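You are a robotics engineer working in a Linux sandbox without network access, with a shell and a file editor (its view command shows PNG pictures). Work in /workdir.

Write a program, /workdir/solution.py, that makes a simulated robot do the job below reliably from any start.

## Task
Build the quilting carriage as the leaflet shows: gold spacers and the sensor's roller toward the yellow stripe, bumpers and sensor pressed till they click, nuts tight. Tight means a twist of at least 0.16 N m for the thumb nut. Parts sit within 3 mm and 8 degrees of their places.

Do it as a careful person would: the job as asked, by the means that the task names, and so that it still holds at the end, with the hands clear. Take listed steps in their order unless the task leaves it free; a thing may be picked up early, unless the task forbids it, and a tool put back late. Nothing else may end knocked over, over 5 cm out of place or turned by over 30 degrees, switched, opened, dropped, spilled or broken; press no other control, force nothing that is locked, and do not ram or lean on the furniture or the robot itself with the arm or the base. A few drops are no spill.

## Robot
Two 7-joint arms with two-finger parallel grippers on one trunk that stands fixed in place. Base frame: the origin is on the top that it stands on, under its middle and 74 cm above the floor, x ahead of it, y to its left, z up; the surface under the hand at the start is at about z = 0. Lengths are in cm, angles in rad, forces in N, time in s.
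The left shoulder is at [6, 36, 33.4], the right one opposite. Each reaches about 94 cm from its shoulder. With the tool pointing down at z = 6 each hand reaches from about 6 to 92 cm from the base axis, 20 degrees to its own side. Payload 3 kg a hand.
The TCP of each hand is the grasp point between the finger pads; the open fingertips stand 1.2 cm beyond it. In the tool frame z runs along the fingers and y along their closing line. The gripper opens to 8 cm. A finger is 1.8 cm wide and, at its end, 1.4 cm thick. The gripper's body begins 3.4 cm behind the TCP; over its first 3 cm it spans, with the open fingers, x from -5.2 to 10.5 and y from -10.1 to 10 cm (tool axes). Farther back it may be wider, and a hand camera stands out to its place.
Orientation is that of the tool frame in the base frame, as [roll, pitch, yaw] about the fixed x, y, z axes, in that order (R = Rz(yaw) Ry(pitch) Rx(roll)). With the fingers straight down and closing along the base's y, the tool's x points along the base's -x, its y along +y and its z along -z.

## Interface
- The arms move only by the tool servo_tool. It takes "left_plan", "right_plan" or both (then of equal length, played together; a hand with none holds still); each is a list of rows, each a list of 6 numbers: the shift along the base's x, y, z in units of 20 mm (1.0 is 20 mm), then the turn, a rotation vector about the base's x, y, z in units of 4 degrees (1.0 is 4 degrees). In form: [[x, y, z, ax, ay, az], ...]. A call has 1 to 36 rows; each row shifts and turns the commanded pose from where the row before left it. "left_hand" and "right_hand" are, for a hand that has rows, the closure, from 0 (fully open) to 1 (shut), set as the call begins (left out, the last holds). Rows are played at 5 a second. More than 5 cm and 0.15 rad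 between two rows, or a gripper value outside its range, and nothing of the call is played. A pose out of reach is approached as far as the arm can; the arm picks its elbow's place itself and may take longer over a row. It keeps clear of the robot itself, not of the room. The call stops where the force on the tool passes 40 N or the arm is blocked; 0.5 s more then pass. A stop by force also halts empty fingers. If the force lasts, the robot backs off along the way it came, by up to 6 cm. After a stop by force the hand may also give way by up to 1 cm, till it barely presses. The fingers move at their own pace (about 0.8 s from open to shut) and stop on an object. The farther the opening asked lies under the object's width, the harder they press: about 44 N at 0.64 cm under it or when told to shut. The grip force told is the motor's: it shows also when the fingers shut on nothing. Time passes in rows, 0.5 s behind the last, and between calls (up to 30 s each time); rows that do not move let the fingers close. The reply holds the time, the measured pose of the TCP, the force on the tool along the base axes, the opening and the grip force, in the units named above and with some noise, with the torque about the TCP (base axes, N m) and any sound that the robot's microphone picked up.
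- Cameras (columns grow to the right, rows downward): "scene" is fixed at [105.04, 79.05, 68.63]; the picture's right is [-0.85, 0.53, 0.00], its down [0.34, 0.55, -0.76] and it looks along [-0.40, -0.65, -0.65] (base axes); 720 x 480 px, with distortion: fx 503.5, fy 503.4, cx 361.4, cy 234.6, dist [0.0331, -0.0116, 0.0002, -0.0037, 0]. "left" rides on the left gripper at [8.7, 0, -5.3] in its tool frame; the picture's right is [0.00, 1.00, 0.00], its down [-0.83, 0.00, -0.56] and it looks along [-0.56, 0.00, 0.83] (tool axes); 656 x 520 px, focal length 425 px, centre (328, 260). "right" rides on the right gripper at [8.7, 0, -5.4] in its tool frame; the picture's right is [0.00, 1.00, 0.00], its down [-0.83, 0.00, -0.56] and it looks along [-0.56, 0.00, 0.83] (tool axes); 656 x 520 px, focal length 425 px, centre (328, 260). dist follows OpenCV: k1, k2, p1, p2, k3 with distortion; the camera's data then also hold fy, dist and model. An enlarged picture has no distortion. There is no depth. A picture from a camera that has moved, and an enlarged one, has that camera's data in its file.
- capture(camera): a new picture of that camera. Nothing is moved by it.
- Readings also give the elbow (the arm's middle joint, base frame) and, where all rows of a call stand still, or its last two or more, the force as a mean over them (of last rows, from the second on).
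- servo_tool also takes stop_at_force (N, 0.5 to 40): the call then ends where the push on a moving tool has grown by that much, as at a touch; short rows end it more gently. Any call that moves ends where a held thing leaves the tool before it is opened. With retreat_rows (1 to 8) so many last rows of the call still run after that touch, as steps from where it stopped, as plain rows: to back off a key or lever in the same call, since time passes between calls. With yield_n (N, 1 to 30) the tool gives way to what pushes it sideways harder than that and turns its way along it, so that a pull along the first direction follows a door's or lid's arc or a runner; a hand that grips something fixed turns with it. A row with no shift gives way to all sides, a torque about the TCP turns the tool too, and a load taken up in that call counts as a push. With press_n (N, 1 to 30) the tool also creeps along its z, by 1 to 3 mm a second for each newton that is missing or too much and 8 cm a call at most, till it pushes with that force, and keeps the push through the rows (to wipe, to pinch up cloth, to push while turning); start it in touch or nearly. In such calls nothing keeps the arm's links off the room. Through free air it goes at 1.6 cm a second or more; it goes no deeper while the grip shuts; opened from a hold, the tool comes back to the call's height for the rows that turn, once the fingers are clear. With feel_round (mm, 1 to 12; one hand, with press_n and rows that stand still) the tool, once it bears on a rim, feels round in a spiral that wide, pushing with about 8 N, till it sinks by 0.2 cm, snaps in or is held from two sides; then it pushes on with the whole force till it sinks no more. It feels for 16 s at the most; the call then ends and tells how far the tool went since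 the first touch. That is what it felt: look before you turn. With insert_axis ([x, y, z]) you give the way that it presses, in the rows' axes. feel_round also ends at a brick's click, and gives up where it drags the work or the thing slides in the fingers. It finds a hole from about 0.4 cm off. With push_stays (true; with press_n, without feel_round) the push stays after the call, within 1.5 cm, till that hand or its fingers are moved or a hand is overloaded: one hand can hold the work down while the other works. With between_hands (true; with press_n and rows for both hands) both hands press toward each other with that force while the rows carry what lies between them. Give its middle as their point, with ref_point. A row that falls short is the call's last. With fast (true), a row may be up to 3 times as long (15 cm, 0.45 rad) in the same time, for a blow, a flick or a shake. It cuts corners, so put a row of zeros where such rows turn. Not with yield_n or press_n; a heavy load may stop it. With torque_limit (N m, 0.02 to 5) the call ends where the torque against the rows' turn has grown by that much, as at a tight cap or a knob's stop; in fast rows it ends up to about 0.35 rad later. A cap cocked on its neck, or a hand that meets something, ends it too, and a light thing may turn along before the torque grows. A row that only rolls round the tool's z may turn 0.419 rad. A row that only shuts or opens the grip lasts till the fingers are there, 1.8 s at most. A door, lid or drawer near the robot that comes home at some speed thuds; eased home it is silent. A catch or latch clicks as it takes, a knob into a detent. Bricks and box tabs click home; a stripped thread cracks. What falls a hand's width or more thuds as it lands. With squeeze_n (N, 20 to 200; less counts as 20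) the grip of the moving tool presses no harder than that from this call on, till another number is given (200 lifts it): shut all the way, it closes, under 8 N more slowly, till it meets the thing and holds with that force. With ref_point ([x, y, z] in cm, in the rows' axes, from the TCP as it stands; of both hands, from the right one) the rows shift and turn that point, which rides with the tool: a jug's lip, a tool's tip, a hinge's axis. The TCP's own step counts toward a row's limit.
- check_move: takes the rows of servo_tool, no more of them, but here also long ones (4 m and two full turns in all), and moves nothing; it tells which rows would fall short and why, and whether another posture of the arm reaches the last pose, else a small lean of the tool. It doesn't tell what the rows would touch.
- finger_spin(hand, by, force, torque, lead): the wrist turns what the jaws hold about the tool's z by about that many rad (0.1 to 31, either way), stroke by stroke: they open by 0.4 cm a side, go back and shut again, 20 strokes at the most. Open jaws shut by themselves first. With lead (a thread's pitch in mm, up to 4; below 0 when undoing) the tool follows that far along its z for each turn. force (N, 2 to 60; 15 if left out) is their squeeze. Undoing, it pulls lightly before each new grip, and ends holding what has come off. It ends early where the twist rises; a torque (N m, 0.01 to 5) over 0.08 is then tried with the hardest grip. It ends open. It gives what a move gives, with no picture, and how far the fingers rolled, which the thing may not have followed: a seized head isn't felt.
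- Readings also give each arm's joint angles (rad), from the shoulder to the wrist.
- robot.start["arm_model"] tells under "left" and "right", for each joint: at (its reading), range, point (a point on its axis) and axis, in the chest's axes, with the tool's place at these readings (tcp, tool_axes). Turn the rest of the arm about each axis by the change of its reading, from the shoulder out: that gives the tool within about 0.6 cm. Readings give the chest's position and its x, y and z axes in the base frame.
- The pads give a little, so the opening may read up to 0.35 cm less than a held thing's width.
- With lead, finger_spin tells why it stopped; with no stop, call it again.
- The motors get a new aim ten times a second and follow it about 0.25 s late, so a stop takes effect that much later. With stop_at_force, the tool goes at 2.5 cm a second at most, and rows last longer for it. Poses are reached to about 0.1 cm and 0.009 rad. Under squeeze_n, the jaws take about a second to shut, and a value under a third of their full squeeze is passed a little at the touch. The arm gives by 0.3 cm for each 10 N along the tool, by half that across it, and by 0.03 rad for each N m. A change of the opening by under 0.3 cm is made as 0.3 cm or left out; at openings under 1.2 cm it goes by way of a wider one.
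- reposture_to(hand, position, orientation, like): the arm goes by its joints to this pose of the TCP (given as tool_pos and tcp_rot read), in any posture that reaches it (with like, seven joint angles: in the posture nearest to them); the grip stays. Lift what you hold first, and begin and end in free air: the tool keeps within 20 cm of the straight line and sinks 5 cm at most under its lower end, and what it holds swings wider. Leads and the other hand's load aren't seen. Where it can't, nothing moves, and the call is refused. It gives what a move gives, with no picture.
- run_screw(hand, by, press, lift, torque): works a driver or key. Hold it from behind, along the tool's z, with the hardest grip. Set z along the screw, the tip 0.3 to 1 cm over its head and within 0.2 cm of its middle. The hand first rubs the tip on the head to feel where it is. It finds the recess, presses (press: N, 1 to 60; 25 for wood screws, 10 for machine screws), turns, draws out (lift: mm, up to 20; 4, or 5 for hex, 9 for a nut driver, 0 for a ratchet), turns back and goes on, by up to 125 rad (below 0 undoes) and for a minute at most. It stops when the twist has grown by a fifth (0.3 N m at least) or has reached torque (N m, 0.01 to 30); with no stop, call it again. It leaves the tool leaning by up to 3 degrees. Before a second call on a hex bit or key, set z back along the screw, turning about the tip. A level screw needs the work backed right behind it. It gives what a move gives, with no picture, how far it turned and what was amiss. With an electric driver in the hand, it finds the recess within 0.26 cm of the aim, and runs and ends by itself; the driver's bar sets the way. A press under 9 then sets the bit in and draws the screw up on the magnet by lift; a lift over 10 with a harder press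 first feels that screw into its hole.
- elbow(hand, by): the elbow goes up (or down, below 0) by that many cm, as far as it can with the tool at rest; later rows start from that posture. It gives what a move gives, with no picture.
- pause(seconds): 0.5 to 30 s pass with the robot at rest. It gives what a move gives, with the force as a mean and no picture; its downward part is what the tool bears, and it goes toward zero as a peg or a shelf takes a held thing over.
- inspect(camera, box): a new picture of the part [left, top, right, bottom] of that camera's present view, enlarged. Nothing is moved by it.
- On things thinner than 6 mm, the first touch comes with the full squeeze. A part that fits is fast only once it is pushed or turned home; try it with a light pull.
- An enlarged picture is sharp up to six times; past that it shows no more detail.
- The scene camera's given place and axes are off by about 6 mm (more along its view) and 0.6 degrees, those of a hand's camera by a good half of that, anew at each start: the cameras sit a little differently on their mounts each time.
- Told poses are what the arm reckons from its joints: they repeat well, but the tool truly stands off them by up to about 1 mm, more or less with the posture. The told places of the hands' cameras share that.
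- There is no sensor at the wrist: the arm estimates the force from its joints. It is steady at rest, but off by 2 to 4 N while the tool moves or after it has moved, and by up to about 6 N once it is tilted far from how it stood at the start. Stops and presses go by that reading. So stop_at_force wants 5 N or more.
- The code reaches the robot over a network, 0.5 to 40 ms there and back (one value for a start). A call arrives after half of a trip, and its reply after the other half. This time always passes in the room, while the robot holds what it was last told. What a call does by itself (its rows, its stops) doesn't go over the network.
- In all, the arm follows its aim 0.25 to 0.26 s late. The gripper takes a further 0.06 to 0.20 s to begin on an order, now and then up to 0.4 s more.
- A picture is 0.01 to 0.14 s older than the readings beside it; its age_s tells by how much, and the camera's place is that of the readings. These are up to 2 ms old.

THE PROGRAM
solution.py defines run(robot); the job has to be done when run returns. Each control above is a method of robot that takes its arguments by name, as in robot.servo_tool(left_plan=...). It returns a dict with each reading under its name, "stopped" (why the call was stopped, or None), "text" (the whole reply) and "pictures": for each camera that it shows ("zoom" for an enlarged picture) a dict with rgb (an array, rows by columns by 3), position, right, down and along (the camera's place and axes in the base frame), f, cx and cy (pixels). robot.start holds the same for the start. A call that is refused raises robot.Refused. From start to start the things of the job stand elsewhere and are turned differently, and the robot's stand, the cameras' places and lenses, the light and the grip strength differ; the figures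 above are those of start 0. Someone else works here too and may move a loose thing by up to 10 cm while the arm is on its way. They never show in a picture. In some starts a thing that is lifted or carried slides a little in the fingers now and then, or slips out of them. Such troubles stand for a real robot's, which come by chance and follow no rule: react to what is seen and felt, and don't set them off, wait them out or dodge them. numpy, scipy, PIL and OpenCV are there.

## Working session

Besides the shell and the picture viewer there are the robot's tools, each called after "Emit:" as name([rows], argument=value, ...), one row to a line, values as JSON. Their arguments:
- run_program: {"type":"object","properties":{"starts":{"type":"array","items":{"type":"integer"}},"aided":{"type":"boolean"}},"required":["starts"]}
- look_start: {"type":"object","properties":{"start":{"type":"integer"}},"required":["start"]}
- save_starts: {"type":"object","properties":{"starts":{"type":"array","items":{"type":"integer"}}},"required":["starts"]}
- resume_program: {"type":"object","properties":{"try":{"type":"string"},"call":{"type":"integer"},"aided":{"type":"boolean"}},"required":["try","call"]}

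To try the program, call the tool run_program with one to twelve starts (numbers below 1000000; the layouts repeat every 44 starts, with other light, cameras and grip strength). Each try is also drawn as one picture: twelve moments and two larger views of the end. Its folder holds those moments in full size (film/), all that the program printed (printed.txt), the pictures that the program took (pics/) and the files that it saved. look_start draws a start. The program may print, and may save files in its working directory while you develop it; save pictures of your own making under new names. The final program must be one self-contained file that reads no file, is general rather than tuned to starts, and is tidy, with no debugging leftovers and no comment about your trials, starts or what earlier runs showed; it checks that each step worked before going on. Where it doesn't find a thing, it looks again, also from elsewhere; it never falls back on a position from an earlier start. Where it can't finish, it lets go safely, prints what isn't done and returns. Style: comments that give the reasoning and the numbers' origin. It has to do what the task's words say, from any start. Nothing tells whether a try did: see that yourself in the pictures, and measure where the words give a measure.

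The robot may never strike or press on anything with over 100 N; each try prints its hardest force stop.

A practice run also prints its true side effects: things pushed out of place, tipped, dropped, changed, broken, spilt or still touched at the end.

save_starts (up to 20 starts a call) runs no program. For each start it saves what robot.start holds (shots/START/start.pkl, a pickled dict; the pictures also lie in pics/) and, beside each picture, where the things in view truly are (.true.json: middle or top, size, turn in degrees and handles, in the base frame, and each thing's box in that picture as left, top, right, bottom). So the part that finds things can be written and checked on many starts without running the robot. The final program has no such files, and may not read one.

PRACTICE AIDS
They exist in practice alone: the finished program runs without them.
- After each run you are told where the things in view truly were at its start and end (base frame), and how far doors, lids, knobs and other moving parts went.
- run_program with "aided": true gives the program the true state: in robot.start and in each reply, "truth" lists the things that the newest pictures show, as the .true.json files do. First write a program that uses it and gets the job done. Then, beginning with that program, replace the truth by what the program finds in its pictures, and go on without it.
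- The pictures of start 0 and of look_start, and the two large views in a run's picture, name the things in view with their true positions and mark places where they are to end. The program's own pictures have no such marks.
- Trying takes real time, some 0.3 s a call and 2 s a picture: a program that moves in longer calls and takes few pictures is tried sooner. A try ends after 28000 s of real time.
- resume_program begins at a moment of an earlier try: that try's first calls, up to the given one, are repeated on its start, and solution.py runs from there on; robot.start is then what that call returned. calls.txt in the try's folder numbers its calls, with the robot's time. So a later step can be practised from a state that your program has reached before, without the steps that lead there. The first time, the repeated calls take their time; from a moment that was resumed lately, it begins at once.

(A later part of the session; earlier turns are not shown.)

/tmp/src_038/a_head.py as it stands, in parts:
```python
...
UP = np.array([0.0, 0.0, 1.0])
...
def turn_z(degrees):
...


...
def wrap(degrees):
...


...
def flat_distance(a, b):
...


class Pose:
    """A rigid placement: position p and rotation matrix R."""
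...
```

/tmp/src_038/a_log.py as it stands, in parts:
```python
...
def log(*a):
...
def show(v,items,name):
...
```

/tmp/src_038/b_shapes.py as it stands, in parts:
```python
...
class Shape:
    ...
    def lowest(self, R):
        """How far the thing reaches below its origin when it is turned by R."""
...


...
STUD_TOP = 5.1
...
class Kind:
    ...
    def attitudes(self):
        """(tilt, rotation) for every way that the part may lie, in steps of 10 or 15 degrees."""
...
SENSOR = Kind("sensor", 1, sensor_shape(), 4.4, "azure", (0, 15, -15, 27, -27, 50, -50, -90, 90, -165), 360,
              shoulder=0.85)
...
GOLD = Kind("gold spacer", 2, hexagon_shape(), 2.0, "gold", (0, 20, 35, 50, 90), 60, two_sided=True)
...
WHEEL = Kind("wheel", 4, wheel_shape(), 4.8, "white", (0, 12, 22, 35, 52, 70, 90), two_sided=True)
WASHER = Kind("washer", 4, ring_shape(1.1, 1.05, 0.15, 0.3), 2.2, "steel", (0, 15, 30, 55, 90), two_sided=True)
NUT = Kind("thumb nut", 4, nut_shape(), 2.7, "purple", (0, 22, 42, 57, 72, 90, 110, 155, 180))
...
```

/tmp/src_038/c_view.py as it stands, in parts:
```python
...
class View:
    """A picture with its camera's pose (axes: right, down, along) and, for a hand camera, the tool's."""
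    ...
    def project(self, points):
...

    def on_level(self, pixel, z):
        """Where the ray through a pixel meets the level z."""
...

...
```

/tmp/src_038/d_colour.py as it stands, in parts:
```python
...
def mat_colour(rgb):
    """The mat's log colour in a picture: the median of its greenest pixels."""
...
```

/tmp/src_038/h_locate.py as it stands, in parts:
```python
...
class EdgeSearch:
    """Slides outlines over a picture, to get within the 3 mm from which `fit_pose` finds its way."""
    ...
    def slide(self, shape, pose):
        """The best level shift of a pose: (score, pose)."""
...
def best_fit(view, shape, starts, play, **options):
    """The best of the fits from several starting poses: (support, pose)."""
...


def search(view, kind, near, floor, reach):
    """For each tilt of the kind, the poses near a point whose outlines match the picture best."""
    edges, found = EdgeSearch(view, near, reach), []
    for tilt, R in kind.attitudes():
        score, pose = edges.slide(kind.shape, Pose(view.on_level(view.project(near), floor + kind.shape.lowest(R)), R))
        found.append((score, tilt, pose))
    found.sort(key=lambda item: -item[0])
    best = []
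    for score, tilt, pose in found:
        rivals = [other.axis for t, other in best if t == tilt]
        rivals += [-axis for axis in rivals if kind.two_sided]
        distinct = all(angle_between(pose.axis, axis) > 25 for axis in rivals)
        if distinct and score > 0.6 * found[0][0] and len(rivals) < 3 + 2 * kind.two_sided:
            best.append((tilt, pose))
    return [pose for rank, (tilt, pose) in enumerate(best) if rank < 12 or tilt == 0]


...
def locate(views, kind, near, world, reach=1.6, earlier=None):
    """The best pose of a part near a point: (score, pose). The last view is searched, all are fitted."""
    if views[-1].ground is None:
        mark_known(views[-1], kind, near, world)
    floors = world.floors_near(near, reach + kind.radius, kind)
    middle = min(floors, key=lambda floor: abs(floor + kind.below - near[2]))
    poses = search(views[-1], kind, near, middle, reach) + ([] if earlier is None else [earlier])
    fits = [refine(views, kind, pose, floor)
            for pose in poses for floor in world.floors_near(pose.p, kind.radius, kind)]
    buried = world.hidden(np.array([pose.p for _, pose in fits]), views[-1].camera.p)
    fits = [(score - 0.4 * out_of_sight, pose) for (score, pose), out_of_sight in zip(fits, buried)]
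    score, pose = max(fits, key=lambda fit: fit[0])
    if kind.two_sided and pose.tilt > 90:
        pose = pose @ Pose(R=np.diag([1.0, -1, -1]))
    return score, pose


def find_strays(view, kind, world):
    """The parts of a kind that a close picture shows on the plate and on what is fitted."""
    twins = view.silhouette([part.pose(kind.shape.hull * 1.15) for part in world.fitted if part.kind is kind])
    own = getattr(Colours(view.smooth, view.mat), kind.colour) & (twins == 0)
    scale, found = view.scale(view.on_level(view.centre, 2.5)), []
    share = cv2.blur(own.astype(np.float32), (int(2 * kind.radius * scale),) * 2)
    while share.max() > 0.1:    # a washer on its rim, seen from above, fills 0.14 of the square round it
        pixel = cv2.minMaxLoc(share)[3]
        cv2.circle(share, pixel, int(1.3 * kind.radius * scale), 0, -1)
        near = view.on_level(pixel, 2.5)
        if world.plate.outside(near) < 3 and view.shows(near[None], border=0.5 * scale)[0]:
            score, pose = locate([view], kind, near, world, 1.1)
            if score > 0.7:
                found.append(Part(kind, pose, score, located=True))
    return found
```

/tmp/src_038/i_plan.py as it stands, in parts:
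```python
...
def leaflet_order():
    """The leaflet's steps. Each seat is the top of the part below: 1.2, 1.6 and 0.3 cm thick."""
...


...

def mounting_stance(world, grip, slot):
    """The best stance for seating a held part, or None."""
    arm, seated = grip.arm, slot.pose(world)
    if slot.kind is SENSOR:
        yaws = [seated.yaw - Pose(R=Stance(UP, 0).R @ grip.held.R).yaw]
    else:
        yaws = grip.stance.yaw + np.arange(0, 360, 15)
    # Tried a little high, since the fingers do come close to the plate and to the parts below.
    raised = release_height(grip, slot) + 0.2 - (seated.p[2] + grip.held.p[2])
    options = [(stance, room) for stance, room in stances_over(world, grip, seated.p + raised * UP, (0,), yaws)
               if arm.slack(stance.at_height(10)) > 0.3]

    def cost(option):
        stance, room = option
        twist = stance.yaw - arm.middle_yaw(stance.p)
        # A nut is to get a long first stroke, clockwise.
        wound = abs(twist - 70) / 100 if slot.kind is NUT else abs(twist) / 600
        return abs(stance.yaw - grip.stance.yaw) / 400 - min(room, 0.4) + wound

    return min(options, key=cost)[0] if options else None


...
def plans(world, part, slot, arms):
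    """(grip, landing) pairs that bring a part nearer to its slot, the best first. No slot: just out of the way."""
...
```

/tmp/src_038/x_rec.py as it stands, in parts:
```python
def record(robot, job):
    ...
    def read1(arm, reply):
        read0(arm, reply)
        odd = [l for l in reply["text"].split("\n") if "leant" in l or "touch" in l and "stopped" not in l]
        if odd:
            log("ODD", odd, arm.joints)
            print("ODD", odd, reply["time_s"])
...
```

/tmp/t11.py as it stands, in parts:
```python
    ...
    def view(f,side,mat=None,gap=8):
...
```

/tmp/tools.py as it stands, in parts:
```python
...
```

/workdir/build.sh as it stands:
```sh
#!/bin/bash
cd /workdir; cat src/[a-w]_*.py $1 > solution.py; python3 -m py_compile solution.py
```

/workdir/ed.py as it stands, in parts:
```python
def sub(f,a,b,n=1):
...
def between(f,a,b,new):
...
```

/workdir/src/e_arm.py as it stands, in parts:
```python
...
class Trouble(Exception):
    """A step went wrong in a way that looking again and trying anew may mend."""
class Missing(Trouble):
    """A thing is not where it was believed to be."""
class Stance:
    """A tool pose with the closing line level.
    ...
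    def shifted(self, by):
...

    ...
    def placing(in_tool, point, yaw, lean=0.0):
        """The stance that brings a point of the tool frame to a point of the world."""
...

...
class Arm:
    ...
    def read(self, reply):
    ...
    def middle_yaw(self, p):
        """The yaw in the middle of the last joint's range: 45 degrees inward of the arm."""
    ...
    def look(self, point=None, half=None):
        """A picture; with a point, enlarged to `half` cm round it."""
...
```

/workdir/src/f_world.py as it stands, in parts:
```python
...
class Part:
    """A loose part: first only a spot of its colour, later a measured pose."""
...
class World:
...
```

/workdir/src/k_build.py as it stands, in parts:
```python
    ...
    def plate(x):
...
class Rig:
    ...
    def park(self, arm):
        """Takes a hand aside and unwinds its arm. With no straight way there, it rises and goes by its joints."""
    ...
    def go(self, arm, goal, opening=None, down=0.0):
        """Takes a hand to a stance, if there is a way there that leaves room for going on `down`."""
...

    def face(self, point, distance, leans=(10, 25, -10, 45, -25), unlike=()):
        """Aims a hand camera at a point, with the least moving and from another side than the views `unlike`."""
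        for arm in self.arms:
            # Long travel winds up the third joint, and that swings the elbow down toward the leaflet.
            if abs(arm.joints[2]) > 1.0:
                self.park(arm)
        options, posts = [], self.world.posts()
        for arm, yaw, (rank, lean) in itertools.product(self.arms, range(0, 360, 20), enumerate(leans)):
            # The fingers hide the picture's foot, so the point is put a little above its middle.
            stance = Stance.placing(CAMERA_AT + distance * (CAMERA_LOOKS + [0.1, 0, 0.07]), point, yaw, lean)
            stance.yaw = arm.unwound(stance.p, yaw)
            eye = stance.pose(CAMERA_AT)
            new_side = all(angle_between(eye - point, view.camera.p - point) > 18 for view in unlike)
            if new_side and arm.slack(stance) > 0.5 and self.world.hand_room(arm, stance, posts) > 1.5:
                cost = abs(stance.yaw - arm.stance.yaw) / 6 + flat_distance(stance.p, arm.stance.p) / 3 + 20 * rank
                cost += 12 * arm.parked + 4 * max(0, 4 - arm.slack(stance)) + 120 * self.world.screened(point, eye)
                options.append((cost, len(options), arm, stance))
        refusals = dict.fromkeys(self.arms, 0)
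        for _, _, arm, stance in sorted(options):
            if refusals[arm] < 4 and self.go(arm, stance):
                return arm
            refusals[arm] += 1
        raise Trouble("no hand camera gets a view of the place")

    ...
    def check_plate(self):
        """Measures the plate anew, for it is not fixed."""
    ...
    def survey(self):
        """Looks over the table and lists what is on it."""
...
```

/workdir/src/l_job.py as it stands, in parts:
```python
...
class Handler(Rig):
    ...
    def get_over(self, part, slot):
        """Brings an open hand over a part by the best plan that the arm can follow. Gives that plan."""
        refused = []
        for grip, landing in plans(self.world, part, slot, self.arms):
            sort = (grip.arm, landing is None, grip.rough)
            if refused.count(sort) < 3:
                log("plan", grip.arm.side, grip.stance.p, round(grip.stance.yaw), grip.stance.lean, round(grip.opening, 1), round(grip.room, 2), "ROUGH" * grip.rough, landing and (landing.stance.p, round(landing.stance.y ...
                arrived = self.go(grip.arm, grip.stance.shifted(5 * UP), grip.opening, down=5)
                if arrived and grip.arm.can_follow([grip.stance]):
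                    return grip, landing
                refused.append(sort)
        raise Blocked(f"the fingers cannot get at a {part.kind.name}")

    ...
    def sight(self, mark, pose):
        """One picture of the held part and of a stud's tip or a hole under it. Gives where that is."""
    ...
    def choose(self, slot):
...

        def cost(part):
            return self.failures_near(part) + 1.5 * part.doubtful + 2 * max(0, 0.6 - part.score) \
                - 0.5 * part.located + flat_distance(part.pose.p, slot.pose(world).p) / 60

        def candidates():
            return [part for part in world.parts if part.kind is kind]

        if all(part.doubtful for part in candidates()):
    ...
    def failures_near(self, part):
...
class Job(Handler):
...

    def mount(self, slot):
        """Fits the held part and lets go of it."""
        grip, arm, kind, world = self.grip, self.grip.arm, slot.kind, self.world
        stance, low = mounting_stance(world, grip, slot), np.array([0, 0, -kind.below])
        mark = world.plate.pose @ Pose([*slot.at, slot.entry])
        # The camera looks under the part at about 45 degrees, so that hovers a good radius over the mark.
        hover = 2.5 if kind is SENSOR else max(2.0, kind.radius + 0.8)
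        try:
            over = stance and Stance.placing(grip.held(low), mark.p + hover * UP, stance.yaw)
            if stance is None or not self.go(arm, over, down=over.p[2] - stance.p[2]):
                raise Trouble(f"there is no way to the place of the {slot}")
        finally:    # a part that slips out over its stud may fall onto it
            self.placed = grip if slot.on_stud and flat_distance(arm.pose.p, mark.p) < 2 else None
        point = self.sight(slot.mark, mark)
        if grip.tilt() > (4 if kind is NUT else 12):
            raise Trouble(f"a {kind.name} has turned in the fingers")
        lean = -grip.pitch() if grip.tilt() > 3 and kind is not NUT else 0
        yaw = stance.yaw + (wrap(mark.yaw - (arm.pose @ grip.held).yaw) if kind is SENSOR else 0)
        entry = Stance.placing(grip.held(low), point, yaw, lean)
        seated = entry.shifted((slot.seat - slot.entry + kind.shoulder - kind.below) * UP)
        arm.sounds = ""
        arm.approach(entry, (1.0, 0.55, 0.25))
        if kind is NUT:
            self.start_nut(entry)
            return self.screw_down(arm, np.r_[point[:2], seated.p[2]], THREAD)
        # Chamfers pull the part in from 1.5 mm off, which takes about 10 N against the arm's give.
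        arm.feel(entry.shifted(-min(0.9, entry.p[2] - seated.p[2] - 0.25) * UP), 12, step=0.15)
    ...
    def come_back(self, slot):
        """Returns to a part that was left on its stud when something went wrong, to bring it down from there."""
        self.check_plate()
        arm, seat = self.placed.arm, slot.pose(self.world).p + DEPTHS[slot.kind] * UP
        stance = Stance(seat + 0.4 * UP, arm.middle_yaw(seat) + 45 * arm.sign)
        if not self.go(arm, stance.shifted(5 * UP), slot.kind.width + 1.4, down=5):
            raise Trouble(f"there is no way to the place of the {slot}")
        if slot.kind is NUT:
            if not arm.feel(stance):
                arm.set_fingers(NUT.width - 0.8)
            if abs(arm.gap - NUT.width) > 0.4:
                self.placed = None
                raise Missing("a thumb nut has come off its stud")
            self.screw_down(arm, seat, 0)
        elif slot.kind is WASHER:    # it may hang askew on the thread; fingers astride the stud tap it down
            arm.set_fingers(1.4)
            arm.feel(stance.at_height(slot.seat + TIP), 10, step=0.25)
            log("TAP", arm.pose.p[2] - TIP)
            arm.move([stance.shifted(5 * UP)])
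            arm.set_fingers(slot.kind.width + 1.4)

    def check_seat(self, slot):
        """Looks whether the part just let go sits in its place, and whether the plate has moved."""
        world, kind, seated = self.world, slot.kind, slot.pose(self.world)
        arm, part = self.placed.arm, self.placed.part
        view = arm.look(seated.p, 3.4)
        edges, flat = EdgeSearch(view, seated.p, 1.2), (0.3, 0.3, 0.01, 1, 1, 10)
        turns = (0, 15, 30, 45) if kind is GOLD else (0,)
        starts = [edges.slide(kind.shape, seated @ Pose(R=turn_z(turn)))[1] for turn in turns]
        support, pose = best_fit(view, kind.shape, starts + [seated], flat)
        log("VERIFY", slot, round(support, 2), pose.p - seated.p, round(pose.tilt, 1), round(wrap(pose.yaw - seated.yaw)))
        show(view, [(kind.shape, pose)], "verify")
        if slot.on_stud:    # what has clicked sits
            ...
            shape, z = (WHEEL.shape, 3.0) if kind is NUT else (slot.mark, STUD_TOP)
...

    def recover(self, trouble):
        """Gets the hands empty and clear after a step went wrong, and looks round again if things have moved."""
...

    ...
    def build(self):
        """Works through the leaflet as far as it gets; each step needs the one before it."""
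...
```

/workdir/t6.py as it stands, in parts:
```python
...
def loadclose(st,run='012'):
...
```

View /workdir/pics/m.png

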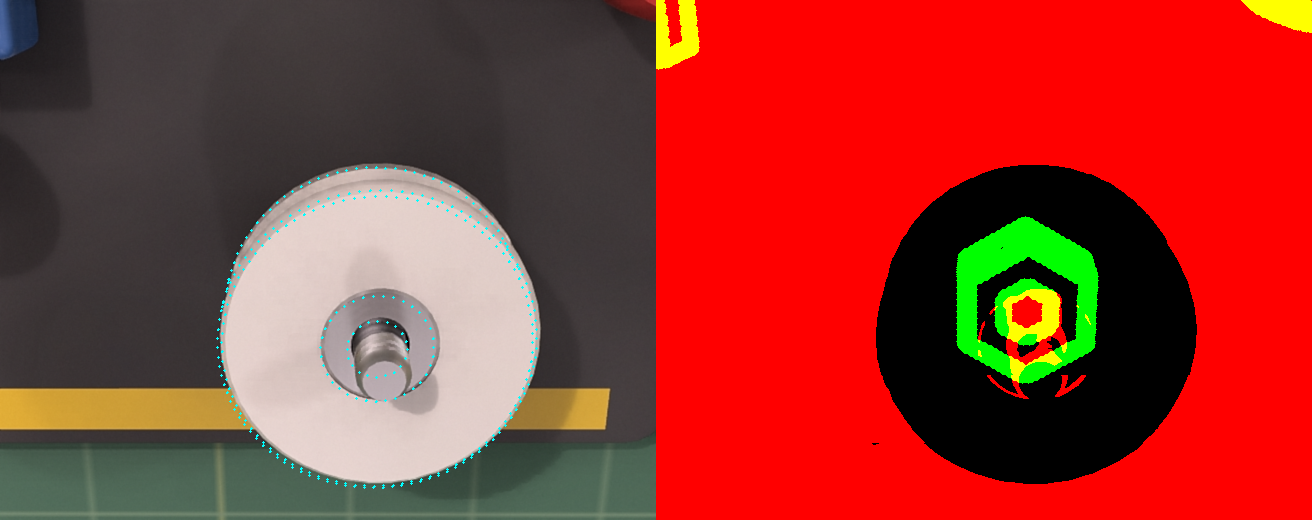

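```bash
cd /workdir && cp -r src /tmp/src_040 && cat > /tmp/e1.py <<'E'
from ed import *
sub('h_locate.py','''def search(view, kind, near, floor, reach):
    """For each tilt of the kind, the poses near a point whose outlines match the picture best."""
    edges, found = EdgeSearch(view, near, reach), []
    for tilt, R in kind.attitudes():
        score, pose = edges.slide(kind.shape, Pose(view.on_level(view.project(near), floor + kind.shape.lowest(R)), R))
        found.append((score, tilt, pose))
''','''def search(view, kind, near, floors, reach):
    """For each tilt of the kind, the poses near a point whose outlines match the picture best."""
    edges, found = EdgeSearch(view, near, reach), []
    likeliest = min(floors, key=lambda floor: abs(floor + kind.below - near[2]))
    for tilt, R in kind.attitudes():
        # At a wrong height a level outline has the wrong size, and would lose against the many tilted ones.
        for floor in floors if tilt == 0 else [likeliest]:
            start = Pose(view.on_level(view.project(near), floor + kind.shape.lowest(R)), R)
            score, pose = edges.slide(kind.shape, start)
            found.append((score, tilt, pose))
''')
sub('h_locate.py','''    middle = min(floors, key=lambda floor: abs(floor + kind.below - near[2]))
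    poses = search(views[-1], kind, near, middle, reach) + ([] if earlier is None else [earlier])
''','''    poses = search(views[-1], kind, near, floors, reach) + ([] if earlier is None else [earlier])
''')
sub('h_locate.py','''def find_strays(''','''def fit_seated(view, kind, seated):
    """The pose of a part that lies level at the height of its seat, or None if the picture shows none."""
    edges = EdgeSearch(view, seated.p, 1.2)
    turns = (0, 15, 30, 45) if kind is GOLD else (0,)
    starts = [edges.slide(kind.shape, seated @ Pose(R=turn_z(turn)))[1] for turn in turns]
    support, pose = best_fit(view, kind.shape, starts + [seated], (0.3, 0.3, 0.01, 1, 1, 10))
    log("VERIFY", kind.name, round(support, 2), pose.p - seated.p, round(pose.tilt, 1), round(wrap(pose.yaw - seated.yaw)))
    show(view, [(kind.shape, pose)], "verify")
    return pose if support > (0.58 if kind is WASHER else 0.5) else None    # the wheel's hub is much like a washer


def on_axis(view, slot, pose, seated):
    """Seen aslant, a part that hangs too high seems to lie beside the stud's tip, or a nut beside its wheel."""
    shape, z = (WHEEL.shape, 3.0) if slot.kind is NUT else (slot.mark, STUD_TOP)
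    starts = [Pose([at[0] + x, at[1] + y, z])
              for at in (pose.p, seated.p) for x, y in itertools.product((0, -0.3, 0.3), repeat=2)]
    axis = best_fit(view, shape, starts, (0.3, 0.3, 0.01, 1, 1, 10))[1]
    log("axis", round(flat_distance(axis.p, pose.p), 2))
    return flat_distance(axis.p, pose.p) < 0.25


def find_strays(''')
sub('k_build.py','''leans=(10, 25, -10, 45, -25), unlike=()):
        """Aims a hand camera at a point, with the least moving and from another side than the views `unlike`."""''','''leans=(10, 25, -10, 45, -25), unlike=(), apart=18):
        """Aims a hand camera at a point, with the least moving and `apart` degrees off the views `unlike`."""''')
sub('k_build.py','view.camera.p - point) > 18 for','view.camera.p - point) > apart for')
between('l_job.py','    def check_seat(self, slot):','    def recover(self','''    def seen_seated(self, slot):
        """The pose in which the part just let go is seen to sit, or None."""
        seated = slot.pose(self.world)
        views = [self.placed.arm.look(seated.p, 3.4)]
        pose = fit_seated(views[0], slot.kind, seated)
        if not slot.on_stud or (pose and on_axis(views[0], slot, pose, seated)):
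            return pose
        # A glint may hide the stud's tip. But views from far apart agree only on a part that is at the right height.
        earlier = []
        for _ in range(2):
            if pose and flat_distance(pose.p, seated.p) < 0.8:    # beside its stud it would be 1.4 cm off
                earlier.append(pose)
            try:
                views.append(self.face(seated.p, 19, (-10, 5, -25), unlike=views, apart=45).look(seated.p, 3.4))
            except Trouble:
                break
            pose = fit_seated(views[-1], slot.kind, seated)
            if pose and any(flat_distance(pose.p, other.p) < 0.25 for other in earlier):
                return pose
        return None

    def check_seat(self, slot):
        """Looks whether the part just let go sits in its place, and whether the plate has moved."""
        world, part, seated = self.world, self.placed.part, slot.pose(self.world)
        pose = self.seen_seated(slot)
        if pose is None and slot.on_stud:    # what has clicked sits
            # A nut may be on its thread, so it must not be pulled. Anything else counts as loose again.
            self.placed = self.placed if slot.kind is NUT else None
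            raise Missing(f"the {slot} does not sit right")
        part.pose, self.placed = seated, None
        world.parts = [other for other in world.parts if other is not part]
        world.fitted.append(part)
        self.plate_moved = slot.kind is NUT or pose is None or flat_distance(pose.p, seated.p) > 0.35

''')
sub('l_job.py','''        def cost(part):
            return self.failures_near(part) + 1.5 * part.doubtful + 2 * max(0, 0.6 - part.score) \\
                - 0.5 * part.located + flat_distance(part.pose.p, slot.pose(world).p) / 60
''','''        def cost(part):
            way = flat_distance(part.pose.p, slot.pose(world).p)
            if way < 2 * kind.radius and not part.doubtful:    # it would bar the slot to all the others
                return -1.0
            return self.failures_near(part) + 1.5 * part.doubtful + 2 * max(0, 0.6 - part.score) \\
                - 0.5 * part.located + way / 60
''')
E
PYTHONPATH=. python /tmp/e1.py && ./build.sh && cat > t19.py <<'E'
from tools import *
def load(path,corr):
    d=json.load(open(path+'.json')); d={k:np.array(v) if isinstance(v,list) else v for k,v in d.items()}
    d['rgb']=cv2.imread(path+'.png')[...,::-1]
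    return d
wide=[load(f[:-5],None) for f in sorted(glob.glob('runs/040_start7/pics/0[1-4]*_left.json'))]
mat=np.median([mat_colour(w['rgb']) for w in wide],0)
w=World(Pose([55.87,13.76,0],turn_z(0.11)))
for s in leaflet_order()[:7]: w.fitted.append(Part(s.kind,s.pose(w),located=True))
for n in (561,564,567,925,928,931):
  v=View(load(f'runs/040_start7/pics/{n}_zoom',None),Pose([-0.3,0,-0.16]),mat=mat)
  for near in ([61,21,2.1],[61.3,21.3,1.4],[61.3,21.3,0.7]):
    near=np.array(near); v.ground=None
    s,p=locate([v],WHEEL,near,w); print(n,near,round(s,2),p.p,round(p.tilt))
E
python t19.py; grep -n "^PEG\|^STUD\|^WHEEL\|^WASHER\|^STACK\|def attitudes" -A2 src/b_shapes.py | head -60
```

```text
561 [61.  21.   2.1] 1.33 [61.308 21.347  2.998] 0
561 [61.3 21.3  1.4] 1.33 [61.308 21.347  2.998] 0
561 [61.3 21.3  0.7] 1.33 [61.308 21.347  2.998] 0
564 [61.  21.   2.1] 1.28 [61.235 21.335  3.   ] 0
564 [61.3 21.3  1.4] 1.27 [61.235 21.335  3.   ] 0
564 [61.3 21.3  0.7] 1.28 [61.235 21.335  3.   ] 0
567 [61.  21.   2.1] 1.25 [61.253 21.336  2.991] 0
567 [61.3 21.3  1.4] 0.85 [60.653 20.802  3.421] 11
567 [61.3 21.3  0.7] 1.26 [61.254 21.336  2.991] 0
925 [61.  21.   2.1] 1.2 [61.325 21.307  2.998] 0
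925 [61.3 21.3  1.4] 1.21 [61.323 21.306  2.998] 0
925 [61.3 21.3  0.7] 1.21 [61.323 21.306  2.998] 0
928 [61.  21.   2.1] 1.35 [61.303 21.349  2.995] 0
928 [61.3 21.3  1.4] 1.35 [61.304 21.349  2.995] 0
928 [61.3 21.3  0.7] 1.35 [61.304 21.349  2.995] 0
931 [61.  21.   2.1] 1.25 [61.289 21.335  2.994] 0
931 [61.3 21.3  1.4] 1.25 [61.289 21.334  2.994] 0
931 [61.3 21.3  0.7] 1.25 [61.289 21.335  2.994] 0
95:STUD_TOP = 5.1
96-PITCH = 0.125       # the studs are M8
97-NUT_START = 0.17    # a nut slips this far over a stud's chamfer before the thread takes
98:STUDS = np.array([[5.5, 7.5], [5.5, -7.5], [-5.5, 7.5], [-5.5, -7.5]])    # the stripe's pair first
99-BUMPER_HOLES = np.array([[0.0, -11.6], [0.0, 11.6]])
100-SENSOR_HOLES = np.array([[0.0, -1.2], [0.0, 1.2]])
--
108:PEGS, PEG_TOP = np.array([[-8.4, -6.9], [-2.8, -6.9], [2.8, -6.9], [8.4, -6.9]]), 2.0
109-TRAY_HALF, TRAY_TOP = (11.5, 10.5), 0.8
110-
--
223:    def attitudes(self):
224-        """(tilt, rotation) for every way that the part may lie, in steps of 10 or 15 degrees."""
225-        for tilt in self.tilts:
--
237:STUD, STACK = stud_shape(), stack_shape()
238-HOLDER = board_shape(HOLDER_HALF, HOLDER_TOP, HOLDER_HOLES)
239-TRAY = board_shape(TRAY_HALF, TRAY_TOP)
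--
245:WHEEL = Kind("wheel", 4, wheel_shape(), 4.8, "white", (0, 12, 22, 35, 52, 70, 90), two_sided=True)
246:WASHER = Kind("washer", 4, ring_shape(1.1, 1.05, 0.15, 0.3), 2.2, "steel", (0, 15, 30, 55, 90), two_sided=True)
247-NUT = Kind("thumb nut", 4, nut_shape(), 2.7, "purple", (0, 22, 42, 57, 72, 90, 110, 155, 180))
248-KINDS = (SENSOR, BUMPER, GOLD, ROUND, WHEEL, WASHER, NUT)
```

```bash
cd /workdir && cat t6.py; echo ----; cat t14.py; echo ----; cat t16.py; echo; echo ----; cat src/x_drop2.py
```

```text
from tools import *
def V(v):
    w=mkview(v['rgb'],v['p'],v['R'],v['f'],v['tp'],v['tR'],v['c'],Pose(**v['corr']),v.get('gap',8)); w.mat=v['mat']; return w
def loadclose(st,run='012'):
    d=pickle.load(open(f'runs/{run}_start{st}/close.pkl','rb'))
    w=World(Pose(**d['plate'])); w.boards=[Slab(Pose(**d['boards'][0]),HOLDER_HALF,HOLDER_TOP),Slab(Pose(**d['boards'][1]),TRAY_HALF,TRAY_TOP)]; w.leaflet=Pose(**d['leaflet'])
    return w,[([k for k in KINDS if k.name==n][0],p,V(a),V(b)) for n,p,a,b in d['items']]
def crop(v,shape,pose,r,size=200):
    im=overlay(v,[(shape,pose)]); c=v.project(pose.p); h=r*v.scale(pose.p)
    M=np.array([[size/2/h,0,size/2-c[0]*size/2/h],[0,size/2/h,size/2-c[1]*size/2/h]])
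    return cv2.warpAffine(cv2.GaussianBlur(im,(0,0),0.5),M,(size,size))
if __name__=='__main__':
    ims=[]
    for st in sys.argv[1:]:
        w,items=loadclose(st)
        for k,p,a,b in items:
            t=time.time(); s1,p1=locate([a],k,p,w); t1=time.time()-t
            s2,p2=locate([a,b],k,p1.p,w,0.8,p1); t2=time.time()-t-t1
            p3=fit_pose([a,b],k.shape,p2,(.3,.3,.3,5,5,5))
            print(st,k.name[:6],f'{s1:.2f} {s2:.2f}',p1.p.round(2),round(p1.tilt),(p2.p-p1.p).round(2),round(p2.tilt),(p3.p-p2.p).round(2),round(p3.tilt),f'{t1:.1f} {t2:.1f}')
            ims+=[label(crop(a,k.shape,p1,k.radius+.8),f'{s1:.2f} t{p1.tilt:.0f}'),label(crop(b,k.shape,p2,k.radius+.8),f'{s2:.2f} t{p2.tilt:.0f}')]
    sheet(ims,10)
----
from t6 import *
import tools; tools.log=lambda *a:None
class FakeRobot:
    class Refused(Exception): pass
    def __init__(s,st): s.start=pickle.load(open(f'shots/{st}/start.pkl','rb'))
def world(st,upto):
    w,items=loadclose(st); d=pickle.load(open(f'runs/012_start{st}/tour.pkl','rb')); T=[V(v) for v in d['views']]
    w.chart=table_chart(w,2); w.bare=bare_mat(T,w.chart); w.cloth=cloth_map(T,w.chart)
    w.parts=[]; order=leaflet_order()
    w.fitted=[Part(s.kind,s.pose(w),located=True) for s in order[:upto]]
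    return w,[Arm(FakeRobot(st),s) for s in ('left','right')],order[upto]
if __name__=='__main__':
    st=sys.argv[1]; upto=int(sys.argv[2]); tilt=float(sys.argv[3])
    w,arms,slot=world(st,upto); kind=slot.kind; R=spin([0,np.radians(tilt),0])
    for xy in eval(sys.argv[4]):
        z=(xy[2] if len(xy)>2 else 1.0)+kind.shape.lowest(R)
        part=Part(kind,w.plate.pose@Pose([xy[0],xy[1],z],R),located=True); w.parts=[part]; t=time.time()
        g,l=next(plans(w,part,slot,arms),(None,None))
        print(xy,'->',g and (g.arm.side,round(g.stance.yaw),g.stance.lean,round(float(g.opening),1),round(float(g.room),2),g.held.p.round(2),g.rough),l and (l.stance.p.round(1),l.stance.lean,round(g.tilt(l.stance.lean))),f'{time.time()-t:.1f}s')
----
from t14 import *
st=sys.argv[1]
w,arms,slot=world(st,12); kind=slot.kind
for d in (1.2,1.6,2.0,2.5,3.0,4.0):
  for y in (0,12,-12):
    part=Part(kind,Pose(w.leaflet([d,y,0.15])),located=True); w.parts=[part]; t=time.time()
    g,l=next(plans(w,part,slot,arms),(None,None))
    print(d,y,'->',g and (g.arm.side,round(g.stance.yaw),g.stance.lean,round(float(g.opening),1),round(float(g.room),2),g.held.p.round(2),g.rough),l and (l.stance.p.round(1),l.stance.lean,round(g.tilt(l.stance.lean))),f'{time.time()-t:.1f}s')

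----


def run(robot):
    job = Job(robot)
    job.todo = job.todo[:11]
    import builtins
    globals()["print"] = lambda *a: None if str(a[0]).startswith("fitted") or "INJECTED" in str(a[0]) else builtins.print(*a)
    rng = np.random.default_rng(int(abs(robot.start["left_tool_pos"][0]) * 100))
    play0, dropped = Arm.play, set()
    def play1(arm, poses, opening=None, **options):
        if arm.holding and job.grip is not None and job.todo and opening is None and not options and len(poses) >= 6 and job.todo[0] not in dropped:
            over = [k for k, p in enumerate(poses) if job.world.plate.outside(p.p) < 2]
            if rng.random() < (0.75 if over else 0.25):
                dropped.add(job.todo[0])
                k = int(rng.choice(over)) if over and rng.random() < 0.8 else int(rng.integers(len(poses)))
                kind = job.grip.part.kind
                if k > 3:
                    play0(arm, poses[:k - 3])
                play0(arm, poses[max(0, k - 3):k + 1], min(8, arm.gap + 1.0))
                arm.take_stock()
                log("DROP", kind.name, job.world.plate.pose.local(arm.pose.p))
                T = robot.capture(camera=arm.side).get("truth", [])
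                P = job.world.plate.pose
                log("TRUTH", [(P.local(t["centre"]).round(1).tolist(), t["tilt"]) for t in T if kind.name.split()[-1] in t["name"]])
                raise Missing("INJECTED drop")
        return play0(arm, poses, opening, **options)
    Arm.play = play1
    job.build()
    job.insist(job.withdraw, 2)
    log("GIVEUP" if job.todo else "DONE", round(time.time() - T0))
    print("LEFT", len(job.todo))
```

```bash
cd /workdir && cat > t20.py <<'E'
from t6 import *
import tools; tools.log=lambda *a:None
old={**vars(tools)}
exec(open('/tmp/src_040/h_locate.py').read(),old)
n=bad=0
for st in sys.argv[1:]:
    w,items=loadclose(st)
    for k,p,a,b in items:
        for v in (a,b):
            s0,p0=old['locate']([v],k,p,w); s1,p1=locate([v],k,p,w); n+=1
            if abs(s0-s1)>0.03 or np.linalg.norm(p0.p-p1.p)>0.05: bad+=1; print(st,k.name,round(s0,2),p0.p,round(p0.tilt),'|',round(s1,2),p1.p,round(p1.tilt))
print(n,bad)
E
(timeout 560 python t20.py 0 3 7 > /tmp/o1 2>&1 &  timeout 560 python t20.py 10 25 42 > /tmp/o2 2>&1; wait); cat /tmp/o1 /tmp/o2
```

```text
96 0
94 0
```

```bash
cd /workdir && cat > /tmp/e2.py <<'E'
from ed import *
sub('l_job.py','''        refused = []
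        for grip, landing in plans(self.world, part, slot, self.arms):
            sort = (grip.arm, landing is None, grip.rough)
            if refused.count(sort) < 3:
''','''        refusals = {}
        for grip, landing in plans(self.world, part, slot, self.arms):
            refused, new = refusals.setdefault((grip.arm, landing is None, grip.rough), []), grip.stance
            if len(refused) < 5 and all(abs(old.yaw - new.yaw) > 40 or old.lean != new.lean for old in refused):
''')
sub('l_job.py','''                refused.append(sort)
''','''                refused.append(new)
''')
sub('i_plan.py','''def mounting_stance(world, grip, slot):
    """The best stance for seating a held part, or None."""''','''def mounting_stances(world, grip, slot):
    """The stances for seating a held part, the best first."""''')
sub('i_plan.py','    return min(options, key=cost)[0] if options else None\n','    return [stance for stance, _ in sorted(options, key=cost)]\n')
sub('i_plan.py','mounting_stance(world, grip, slot):\n            yield','mounting_stances(world, grip, slot):\n            yield')
between('l_job.py','    def mount(self, slot):','        point = self.sight(slot.mark, mark)','''    def bring_over(self, slot, mark):
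        """Carries the held part to over a slot's mark. Gives the stance in which it is to be seated."""
        grip, kind = self.grip, slot.kind
        # The camera looks under the part at about 45 degrees, so that hovers a good radius over the mark.
        hover = 2.5 if kind is SENSOR else max(2.0, kind.radius + 0.8)
        try:
            for stance in mounting_stances(self.world, grip, slot)[::4]:
                over = Stance.placing(grip.held(-kind.below * UP), mark.p + hover * UP, stance.yaw)
                if self.go(grip.arm, over, down=over.p[2] - stance.p[2]):
                    return stance
        finally:    # a part that slips out over its stud may fall onto it
            self.placed = grip if slot.on_stud and flat_distance(grip.arm.pose.p, mark.p) < 2 else None
        raise Trouble(f"there is no way to the place of the {slot}")

    def mount(self, slot):
        """Fits the held part and lets go of it."""
        grip, arm, kind, world = self.grip, self.grip.arm, slot.kind, self.world
        mark = world.plate.pose @ Pose([*slot.at, slot.entry])
        stance = self.bring_over(slot, mark)
''')
sub('l_job.py','entry = Stance.placing(grip.held(low), point, yaw, lean)','entry = Stance.placing(grip.held(-kind.below * UP), point, yaw, lean)')
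sub('l_job.py','''            self.check_plate()
            self.survey()

    def insist''','''            self.check_plate()
            self.survey()
        elif isinstance(trouble, Blocked):    # an arm that is wound up needs more room
            for arm in self.arms:
                self.park(arm)

    def insist''')
sub('l_job.py','''        stance = Stance(seat + 0.4 * UP, arm.middle_yaw(seat) + 45 * arm.sign)
        if not self.go(arm, stance.shifted(5 * UP), slot.kind.width + 1.4, down=5):
            raise Trouble(f"there is no way to the place of the {slot}")
''','''        for turn in (45, 0, 90, -45):
            stance = Stance(seat + 0.4 * UP, arm.middle_yaw(seat) + turn * arm.sign)
            if self.go(arm, stance.shifted(5 * UP), slot.kind.width + 1.4, down=5):
                break
        else:
            raise Trouble(f"there is no way to the place of the {slot}")
''')
E
PYTHONPATH=. python /tmp/e2.py && grep -n "mounting_stance\b\|low)" src/[a-w]*.py; sed -n '/def come_back/,/def seen_seated/p' src/l_job.py
```

```text
src/c_view.py:157:        return np.round((np.asarray(point)[..., :2] - self.low) * self.per_cm).astype(int)
src/i_plan.py:96:        lines += [(yaw + turn, kind.above + kind.below, pose((kind.above - kind.below) / 2 * UP)) for turn in (90, -90)]
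src/l_job.py:308:        seated = entry.shifted((slot.seat - slot.entry + kind.shoulder - kind.below) * UP)
    def come_back(self, slot):
        """Returns to a part that was left on its stud when something went wrong, to bring it down from there."""
        self.check_plate()
        arm, seat = self.placed.arm, slot.pose(self.world).p + DEPTHS[slot.kind] * UP
        for turn in (45, 0, 90, -45):
            stance = Stance(seat + 0.4 * UP, arm.middle_yaw(seat) + turn * arm.sign)
            if self.go(arm, stance.shifted(5 * UP), slot.kind.width + 1.4, down=5):
                break
        else:
            raise Trouble(f"there is no way to the place of the {slot}")
        if slot.kind is NUT:
            if not arm.feel(stance):
                arm.set_fingers(NUT.width - 0.8)
            if abs(arm.gap - NUT.width) > 0.4:
                self.placed = None
                raise Missing("a thumb nut has come off its stud")
            self.screw_down(arm, seat, 0)
        elif slot.kind is WASHER:    # it may hang askew on the thread; fingers astride the stud tap it down
            arm.set_fingers(1.4)
            arm.feel(stance.at_height(slot.seat + TIP), 10, step=0.25)
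            log("TAP", arm.pose.p[2] - TIP)
            arm.move([stance.shifted(5 * UP)])
            arm.set_fingers(slot.kind.width + 1.4)

    def seen_seated(self, slot):
```

```bash
cd /workdir && sed -n '1,/^def run/p' src/x_rec.py | head -n -1 | sed 's/if "leant" in l or "touch" in l and "stopped" not in l/if "leant" in l/' > /tmp/rec_head.py && cp /tmp/rec_head.py src/x_second.py && cat >> src/x_second.py <<'E'
def run(robot):
    job = Job(robot)
    import builtins
    globals()["print"] = lambda *a, **k: None if a and str(a[0]).startswith("fitted") else builtins.print(*a, **k)
    axis0 = on_axis
    globals()["on_axis"] = lambda *a: axis0(*a) and False
    finish = record(robot, job)
    job.build()
    job.insist(job.withdraw, 2)
    finish()
    print("LEFT", len(job.todo))
E
./build.sh src/x_second.py
```

```text
(no output)
```

Emit:
run_program(starts=[7,12,20,33])

```text
start 7: the program ran to its end; ended at 1673 s after 910 calls; force stops 0; side effects: none; picture: runs/041_start7/film.png
truly, at the start (base frame, cm): carriage plate middle [56.0, 14.0, 2.5], turned 90.0 degrees; hexagonal spacer middle [42.2, 5.0, 0.6], turned 154.0 degrees; steel washer middle [64.4, 34.5, 2.2], turned 90.0 degrees; grooved wheel middle [51.0, -21.0, 1.6], turned 90.0 degrees; hexagonal spacer middle [71.3, 13.5, 0.6], turned 57.0 degrees; grooved wheel middle [32.3, -10.5, 0.8], turned 154.0 degrees; steel washer middle [58.8, 34.5, 2.2], turned 90.0 degrees; round spacer middle [41.8, 16.9, 0.6], turned -50.0 degrees; steel washer middle [53.2, 34.5, 2.2], turned 90.0 degrees; grooved wheel middle [71.8, -3.5, 0.8], turned 148.0 degrees; round spacer middle [40.0, 10.0, 0.6], turned 134.0 degrees; grooved wheel middle [67.8, -12.6, 1.6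], turned 133.0 degrees; steel washer middle [47.6, 34.5, 2.2], turned 90.0 degrees; thumb nut middle [42.1, 33.8, 0.8], turned 137.0 degrees; stitch sensor middle [50.9, 47.3, 2.2], turned 90.0 degrees; thumb nut middle [58.8, 40.3, 2.0], turned 90.0 degrees
truly, at the end (base frame, cm): carriage plate middle [55.0, 14.1, 2.5], turned 89.0 degrees; steel washer middle [60.4, 6.6, 4.0], turned 89.0 degrees; grooved wheel middle [49.5, 6.7, 3.0], turned 93.0 degrees; grooved wheel middle [49.6, 21.6, 3.0], turned -175.0 degrees; steel washer middle [60.6, 21.6, 4.0], turned 89.0 degrees; steel washer middle [49.6, 21.6, 4.0], turned 89.0 degrees; grooved wheel middle [60.6, 21.6, 3.0], turned 149.0 degrees; grooved wheel middle [60.4, 6.6, 3.0], turned 134.0 degrees; steel washer middle [49.5, 6.7, 4.0], turned 88.0 degrees; thumb nut middle [60.4, 6.5, 5.0], turned -58.0 degrees; stitch sensor middle [56.1, 14.1, 2.0], turned 89.0 degrees; thumb nut middle [60.6, 21.5, 5.0], turned -101.0 degrees; thumb nut middle [49.6, 21.7, 5.0], turned 105.0 degrees; rubber bumper middle [55.1, 25.7, 1.6], turned 116.0 degrees; thumb nut middle [49.4, 6.7, 5.0], turned -13.0 degrees; rubber bumper middle [54.9, 2.5, 1.6], turned -150.0 degrees
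trouble: a bumper's stem missed the holder's hole
trouble: a wheel has been moved
END []
LEFT 0

start 12: the program ran to its end; ended at 1764 s after 975 calls; force stops 2, the hardest at 40 N; side effects: none; picture: runs/041_start12/film.png
truly, at the start (base frame, cm): carriage plate middle [57.0, 13.0, 2.5], turned 87.0 degrees; hexagonal spacer middle [66.6, -17.7, 1.4], turned -60.0 degrees; steel washer middle [64.4, 34.5, 2.2], turned 90.0 degrees; grooved wheel middle [51.0, -21.0, 1.6], turned 90.0 degrees; hexagonal spacer middle [71.9, 8.5, 0.6], turned 83.0 degrees; grooved wheel middle [62.8, -5.1, 1.6], turned 64.0 degrees; steel washer middle [58.8, 34.5, 2.2], turned 90.0 degrees; round spacer middle [72.6, -12.3, 0.6], turned -134.0 degrees; steel washer middle [53.2, 34.5, 2.2], turned 90.0 degrees; grooved wheel middle [61.3, -29.4, 0.8], turned 144.0 degrees; round spacer middle [33.9, -24.7, 0.6], turned 159.0 degrees; grooved wheel middle [42.6, -17.1, 1.2], turned 179.0 degrees; steel washer middle [47.6, 34.5, 2.2], turned 90.0 degrees; thumb nut middle [47.0, 53.2, 0.8], turned -145.0 degrees; stitch sensor middle [50.9, 47.3, 2.2], turned 90.0 degrees; thumb nut middle [58.8, 40.3, 2.0], turned 90.0 degrees
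truly, at the end (base frame, cm): carriage plate middle [56.4, 13.2, 2.5], turned 87.0 degrees; steel washer middle [62.3, 20.4, 4.0], turned 96.0 degrees; grooved wheel middle [61.5, 5.4, 3.0], turned 90.0 degrees; grooved wheel middle [62.3, 20.4, 3.0], turned 64.0 degrees; steel washer middle [61.5, 5.4, 4.0], turned 90.0 degrees; steel washer middle [51.4, 21.0, 4.0], turned 90.0 degrees; grooved wheel middle [50.5, 6.0, 3.0], turned 146.0 degrees; grooved wheel middle [51.4, 21.0, 3.0], turned 180.0 degrees; steel washer middle [50.5, 6.0, 4.0], turned 91.0 degrees; thumb nut middle [51.3, 21.0, 5.0], turned -45.0 degrees; stitch sensor middle [57.5, 13.1, 2.0], turned 87.0 degrees; thumb nut middle [62.3, 20.3, 5.0], turned -106.0 degrees; thumb nut middle [61.5, 5.4, 5.0], turned 134.0 degrees; rubber bumper middle [55.8, 1.6, 1.6], turned 120.0 degrees; thumb nut middle [50.5, 6.0, 5.0], turned -119.0 degrees; rubber bumper middle [57.1, 24.7, 1.6], turned 150.0 degrees
trouble: a round spacer has been moved
trouble: a part slipped out of the fingers
trouble: a part slipped out of the fingers
END ['stops so far: 2, the hardest at 40 N']
LEFT 0

start 20: the program ran to its end; ended at 1610 s after 851 calls; force stops 0; side effects: none; picture: runs/041_start20/film.png
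truly, at the start (base frame, cm): carriage plate middle [56.0, 14.0, 2.5], turned 90.0 degrees; hexagonal spacer middle [42.0, 2.9, 0.6], turned 111.0 degrees; steel washer middle [64.4, 34.5, 2.2], turned 90.0 degrees; grooved wheel middle [51.0, -21.0, 1.6], turned 90.0 degrees; hexagonal spacer middle [43.9, -19.2, 1.1], turned 0.0 degrees; grooved wheel middle [53.4, -3.6, 1.6], turned -100.0 degrees; steel washer middle [58.8, 34.5, 2.2], turned 90.0 degrees; round spacer middle [41.5, 21.5, 0.6], turned 100.0 degrees; steel washer middle [53.2, 34.5, 2.2], turned 90.0 degrees; grooved wheel middle [72.8, -10.7, 0.8], turned 6.0 degrees; round spacer middle [51.4, -28.7, 0.6], turned -169.0 degrees; grooved wheel middle [72.5, 16.6, 0.8], turned -151.0 degrees; steel washer middle [47.6, 34.5, 2.2], turned 90.0 degrees; thumb nut middle [69.5, 30.1, 0.8], turned -13.0 degrees; stitch sensor middle [50.9, 47.3, 2.2], turned 90.0 degrees; thumb nut middle [58.8, 40.3, 2.0], turned 90.0 degrees
truly, at the end (base frame, cm): carriage plate middle [55.4, 14.3, 2.5], turned 89.0 degrees; hexagonal spacer middle [60.9, 21.7, 1.6], turned 120.0 degrees; steel washer middle [60.7, 6.7, 4.0], turned 88.0 degrees; grooved wheel middle [49.8, 6.9, 3.0], turned 89.0 degrees; hexagonal spacer middle [60.8, 6.8, 1.6], turned -2.0 degrees; grooved wheel middle [60.8, 6.7, 3.0], turned -100.0 degrees; steel washer middle [60.9, 21.7, 4.0], turned 90.0 degrees; round spacer middle [50.0, 21.8, 1.6], turned 99.0 degrees; steel washer middle [49.8, 6.9, 4.0], turned 99.0 degrees; grooved wheel middle [50.0, 21.8, 3.0], turned 5.0 degrees; round spacer middle [49.8, 6.9, 1.6], turned -173.0 degrees; grooved wheel middle [61.0, 21.7, 3.0], turned -151.0 degrees; steel washer middle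 [50.0, 21.9, 4.0], turned 90.0 degrees; thumb nut middle [60.8, 6.7, 5.0], turned 1.0 degrees; stitch sensor middle [56.5, 14.3, 2.0], turned 89.0 degrees; thumb nut middle [49.8, 6.9, 5.0], turned 118.0 degrees
trouble: a bumper's stem missed the holder's hole
END []
LEFT 0

start 33: the program ran to its end; ended at 1544 s after 773 calls; force stops 0; side effects: none; picture: runs/041_start33/film.png
truly, at the start (base frame, cm): carriage plate middle [57.9, 16.5, 2.5], turned 88.0 degrees; hexagonal spacer middle [49.1, -6.5, 1.4], turned -57.0 degrees; steel washer middle [64.4, 34.5, 2.2], turned 90.0 degrees; grooved wheel middle [51.0, -21.0, 1.6], turned 90.0 degrees; hexagonal spacer middle [41.0, 12.6, 0.6], turned 127.0 degrees; grooved wheel middle [42.8, -30.7, 0.8], turned 145.0 degrees; steel washer middle [58.8, 34.5, 2.2], turned 90.0 degrees; round spacer middle [51.5, 0.2, 0.6], turned -37.0 degrees; steel washer middle [53.2, 34.5, 2.2], turned 90.0 degrees; grooved wheel middle [73.0, -4.1, 0.8], turned 113.0 degrees; round spacer middle [50.9, -30.9, 0.6], turned -43.0 degrees; grooved wheel middle [37.9, -19.8, 0.8], turned -70.0 degrees; steel washer middle [47.6, 34.5, 2.2], turned 90.0 degrees; thumb nut middle [42.7, 43.0, 0.8], turned 99.0 degrees; stitch sensor middle [50.9, 47.3, 2.2], turned 90.0 degrees; thumb nut middle [58.8, 40.3, 2.0], turned 90.0 degrees
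truly, at the end (base frame, cm): carriage plate middle [57.4, 16.7, 2.5], turned 88.0 degrees; grooved wheel middle [62.6, 9.0, 3.0], turned 89.0 degrees; grooved wheel middle [51.6, 9.4, 3.0], turned 144.0 degrees; steel washer middle [62.6, 9.0, 4.0], turned 89.0 degrees; steel washer middle [52.1, 24.4, 4.0], turned 89.0 degrees; grooved wheel middle [63.1, 24.0, 3.0], turned 129.0 degrees; grooved wheel middle [52.1, 24.4, 3.0], turned -71.0 degrees; steel washer middle [51.6, 9.4, 4.0], turned 89.0 degrees; thumb nut middle [52.1, 24.4, 5.0], turned 113.0 degrees; stitch sensor middle [58.5, 16.6, 2.0], turned 87.0 degrees; thumb nut middle [62.6, 9.0, 5.0], turned 120.0 degrees; thumb nut middle [63.1, 24.0, 5.0], turned 90.0 degrees; rubber bumper middle [57.0, 5.1, 1.6], turned 165.0 degrees; thumb nut middle [51.6, 9.4, 5.0], turned -106.0 degrees; rubber bumper middle [57.8, 28.3, 1.6], turned 119.0 degrees; nut rack board middle [56.1, 41.5, 1.2], turned 90.0 degrees
END []
LEFT 0
```

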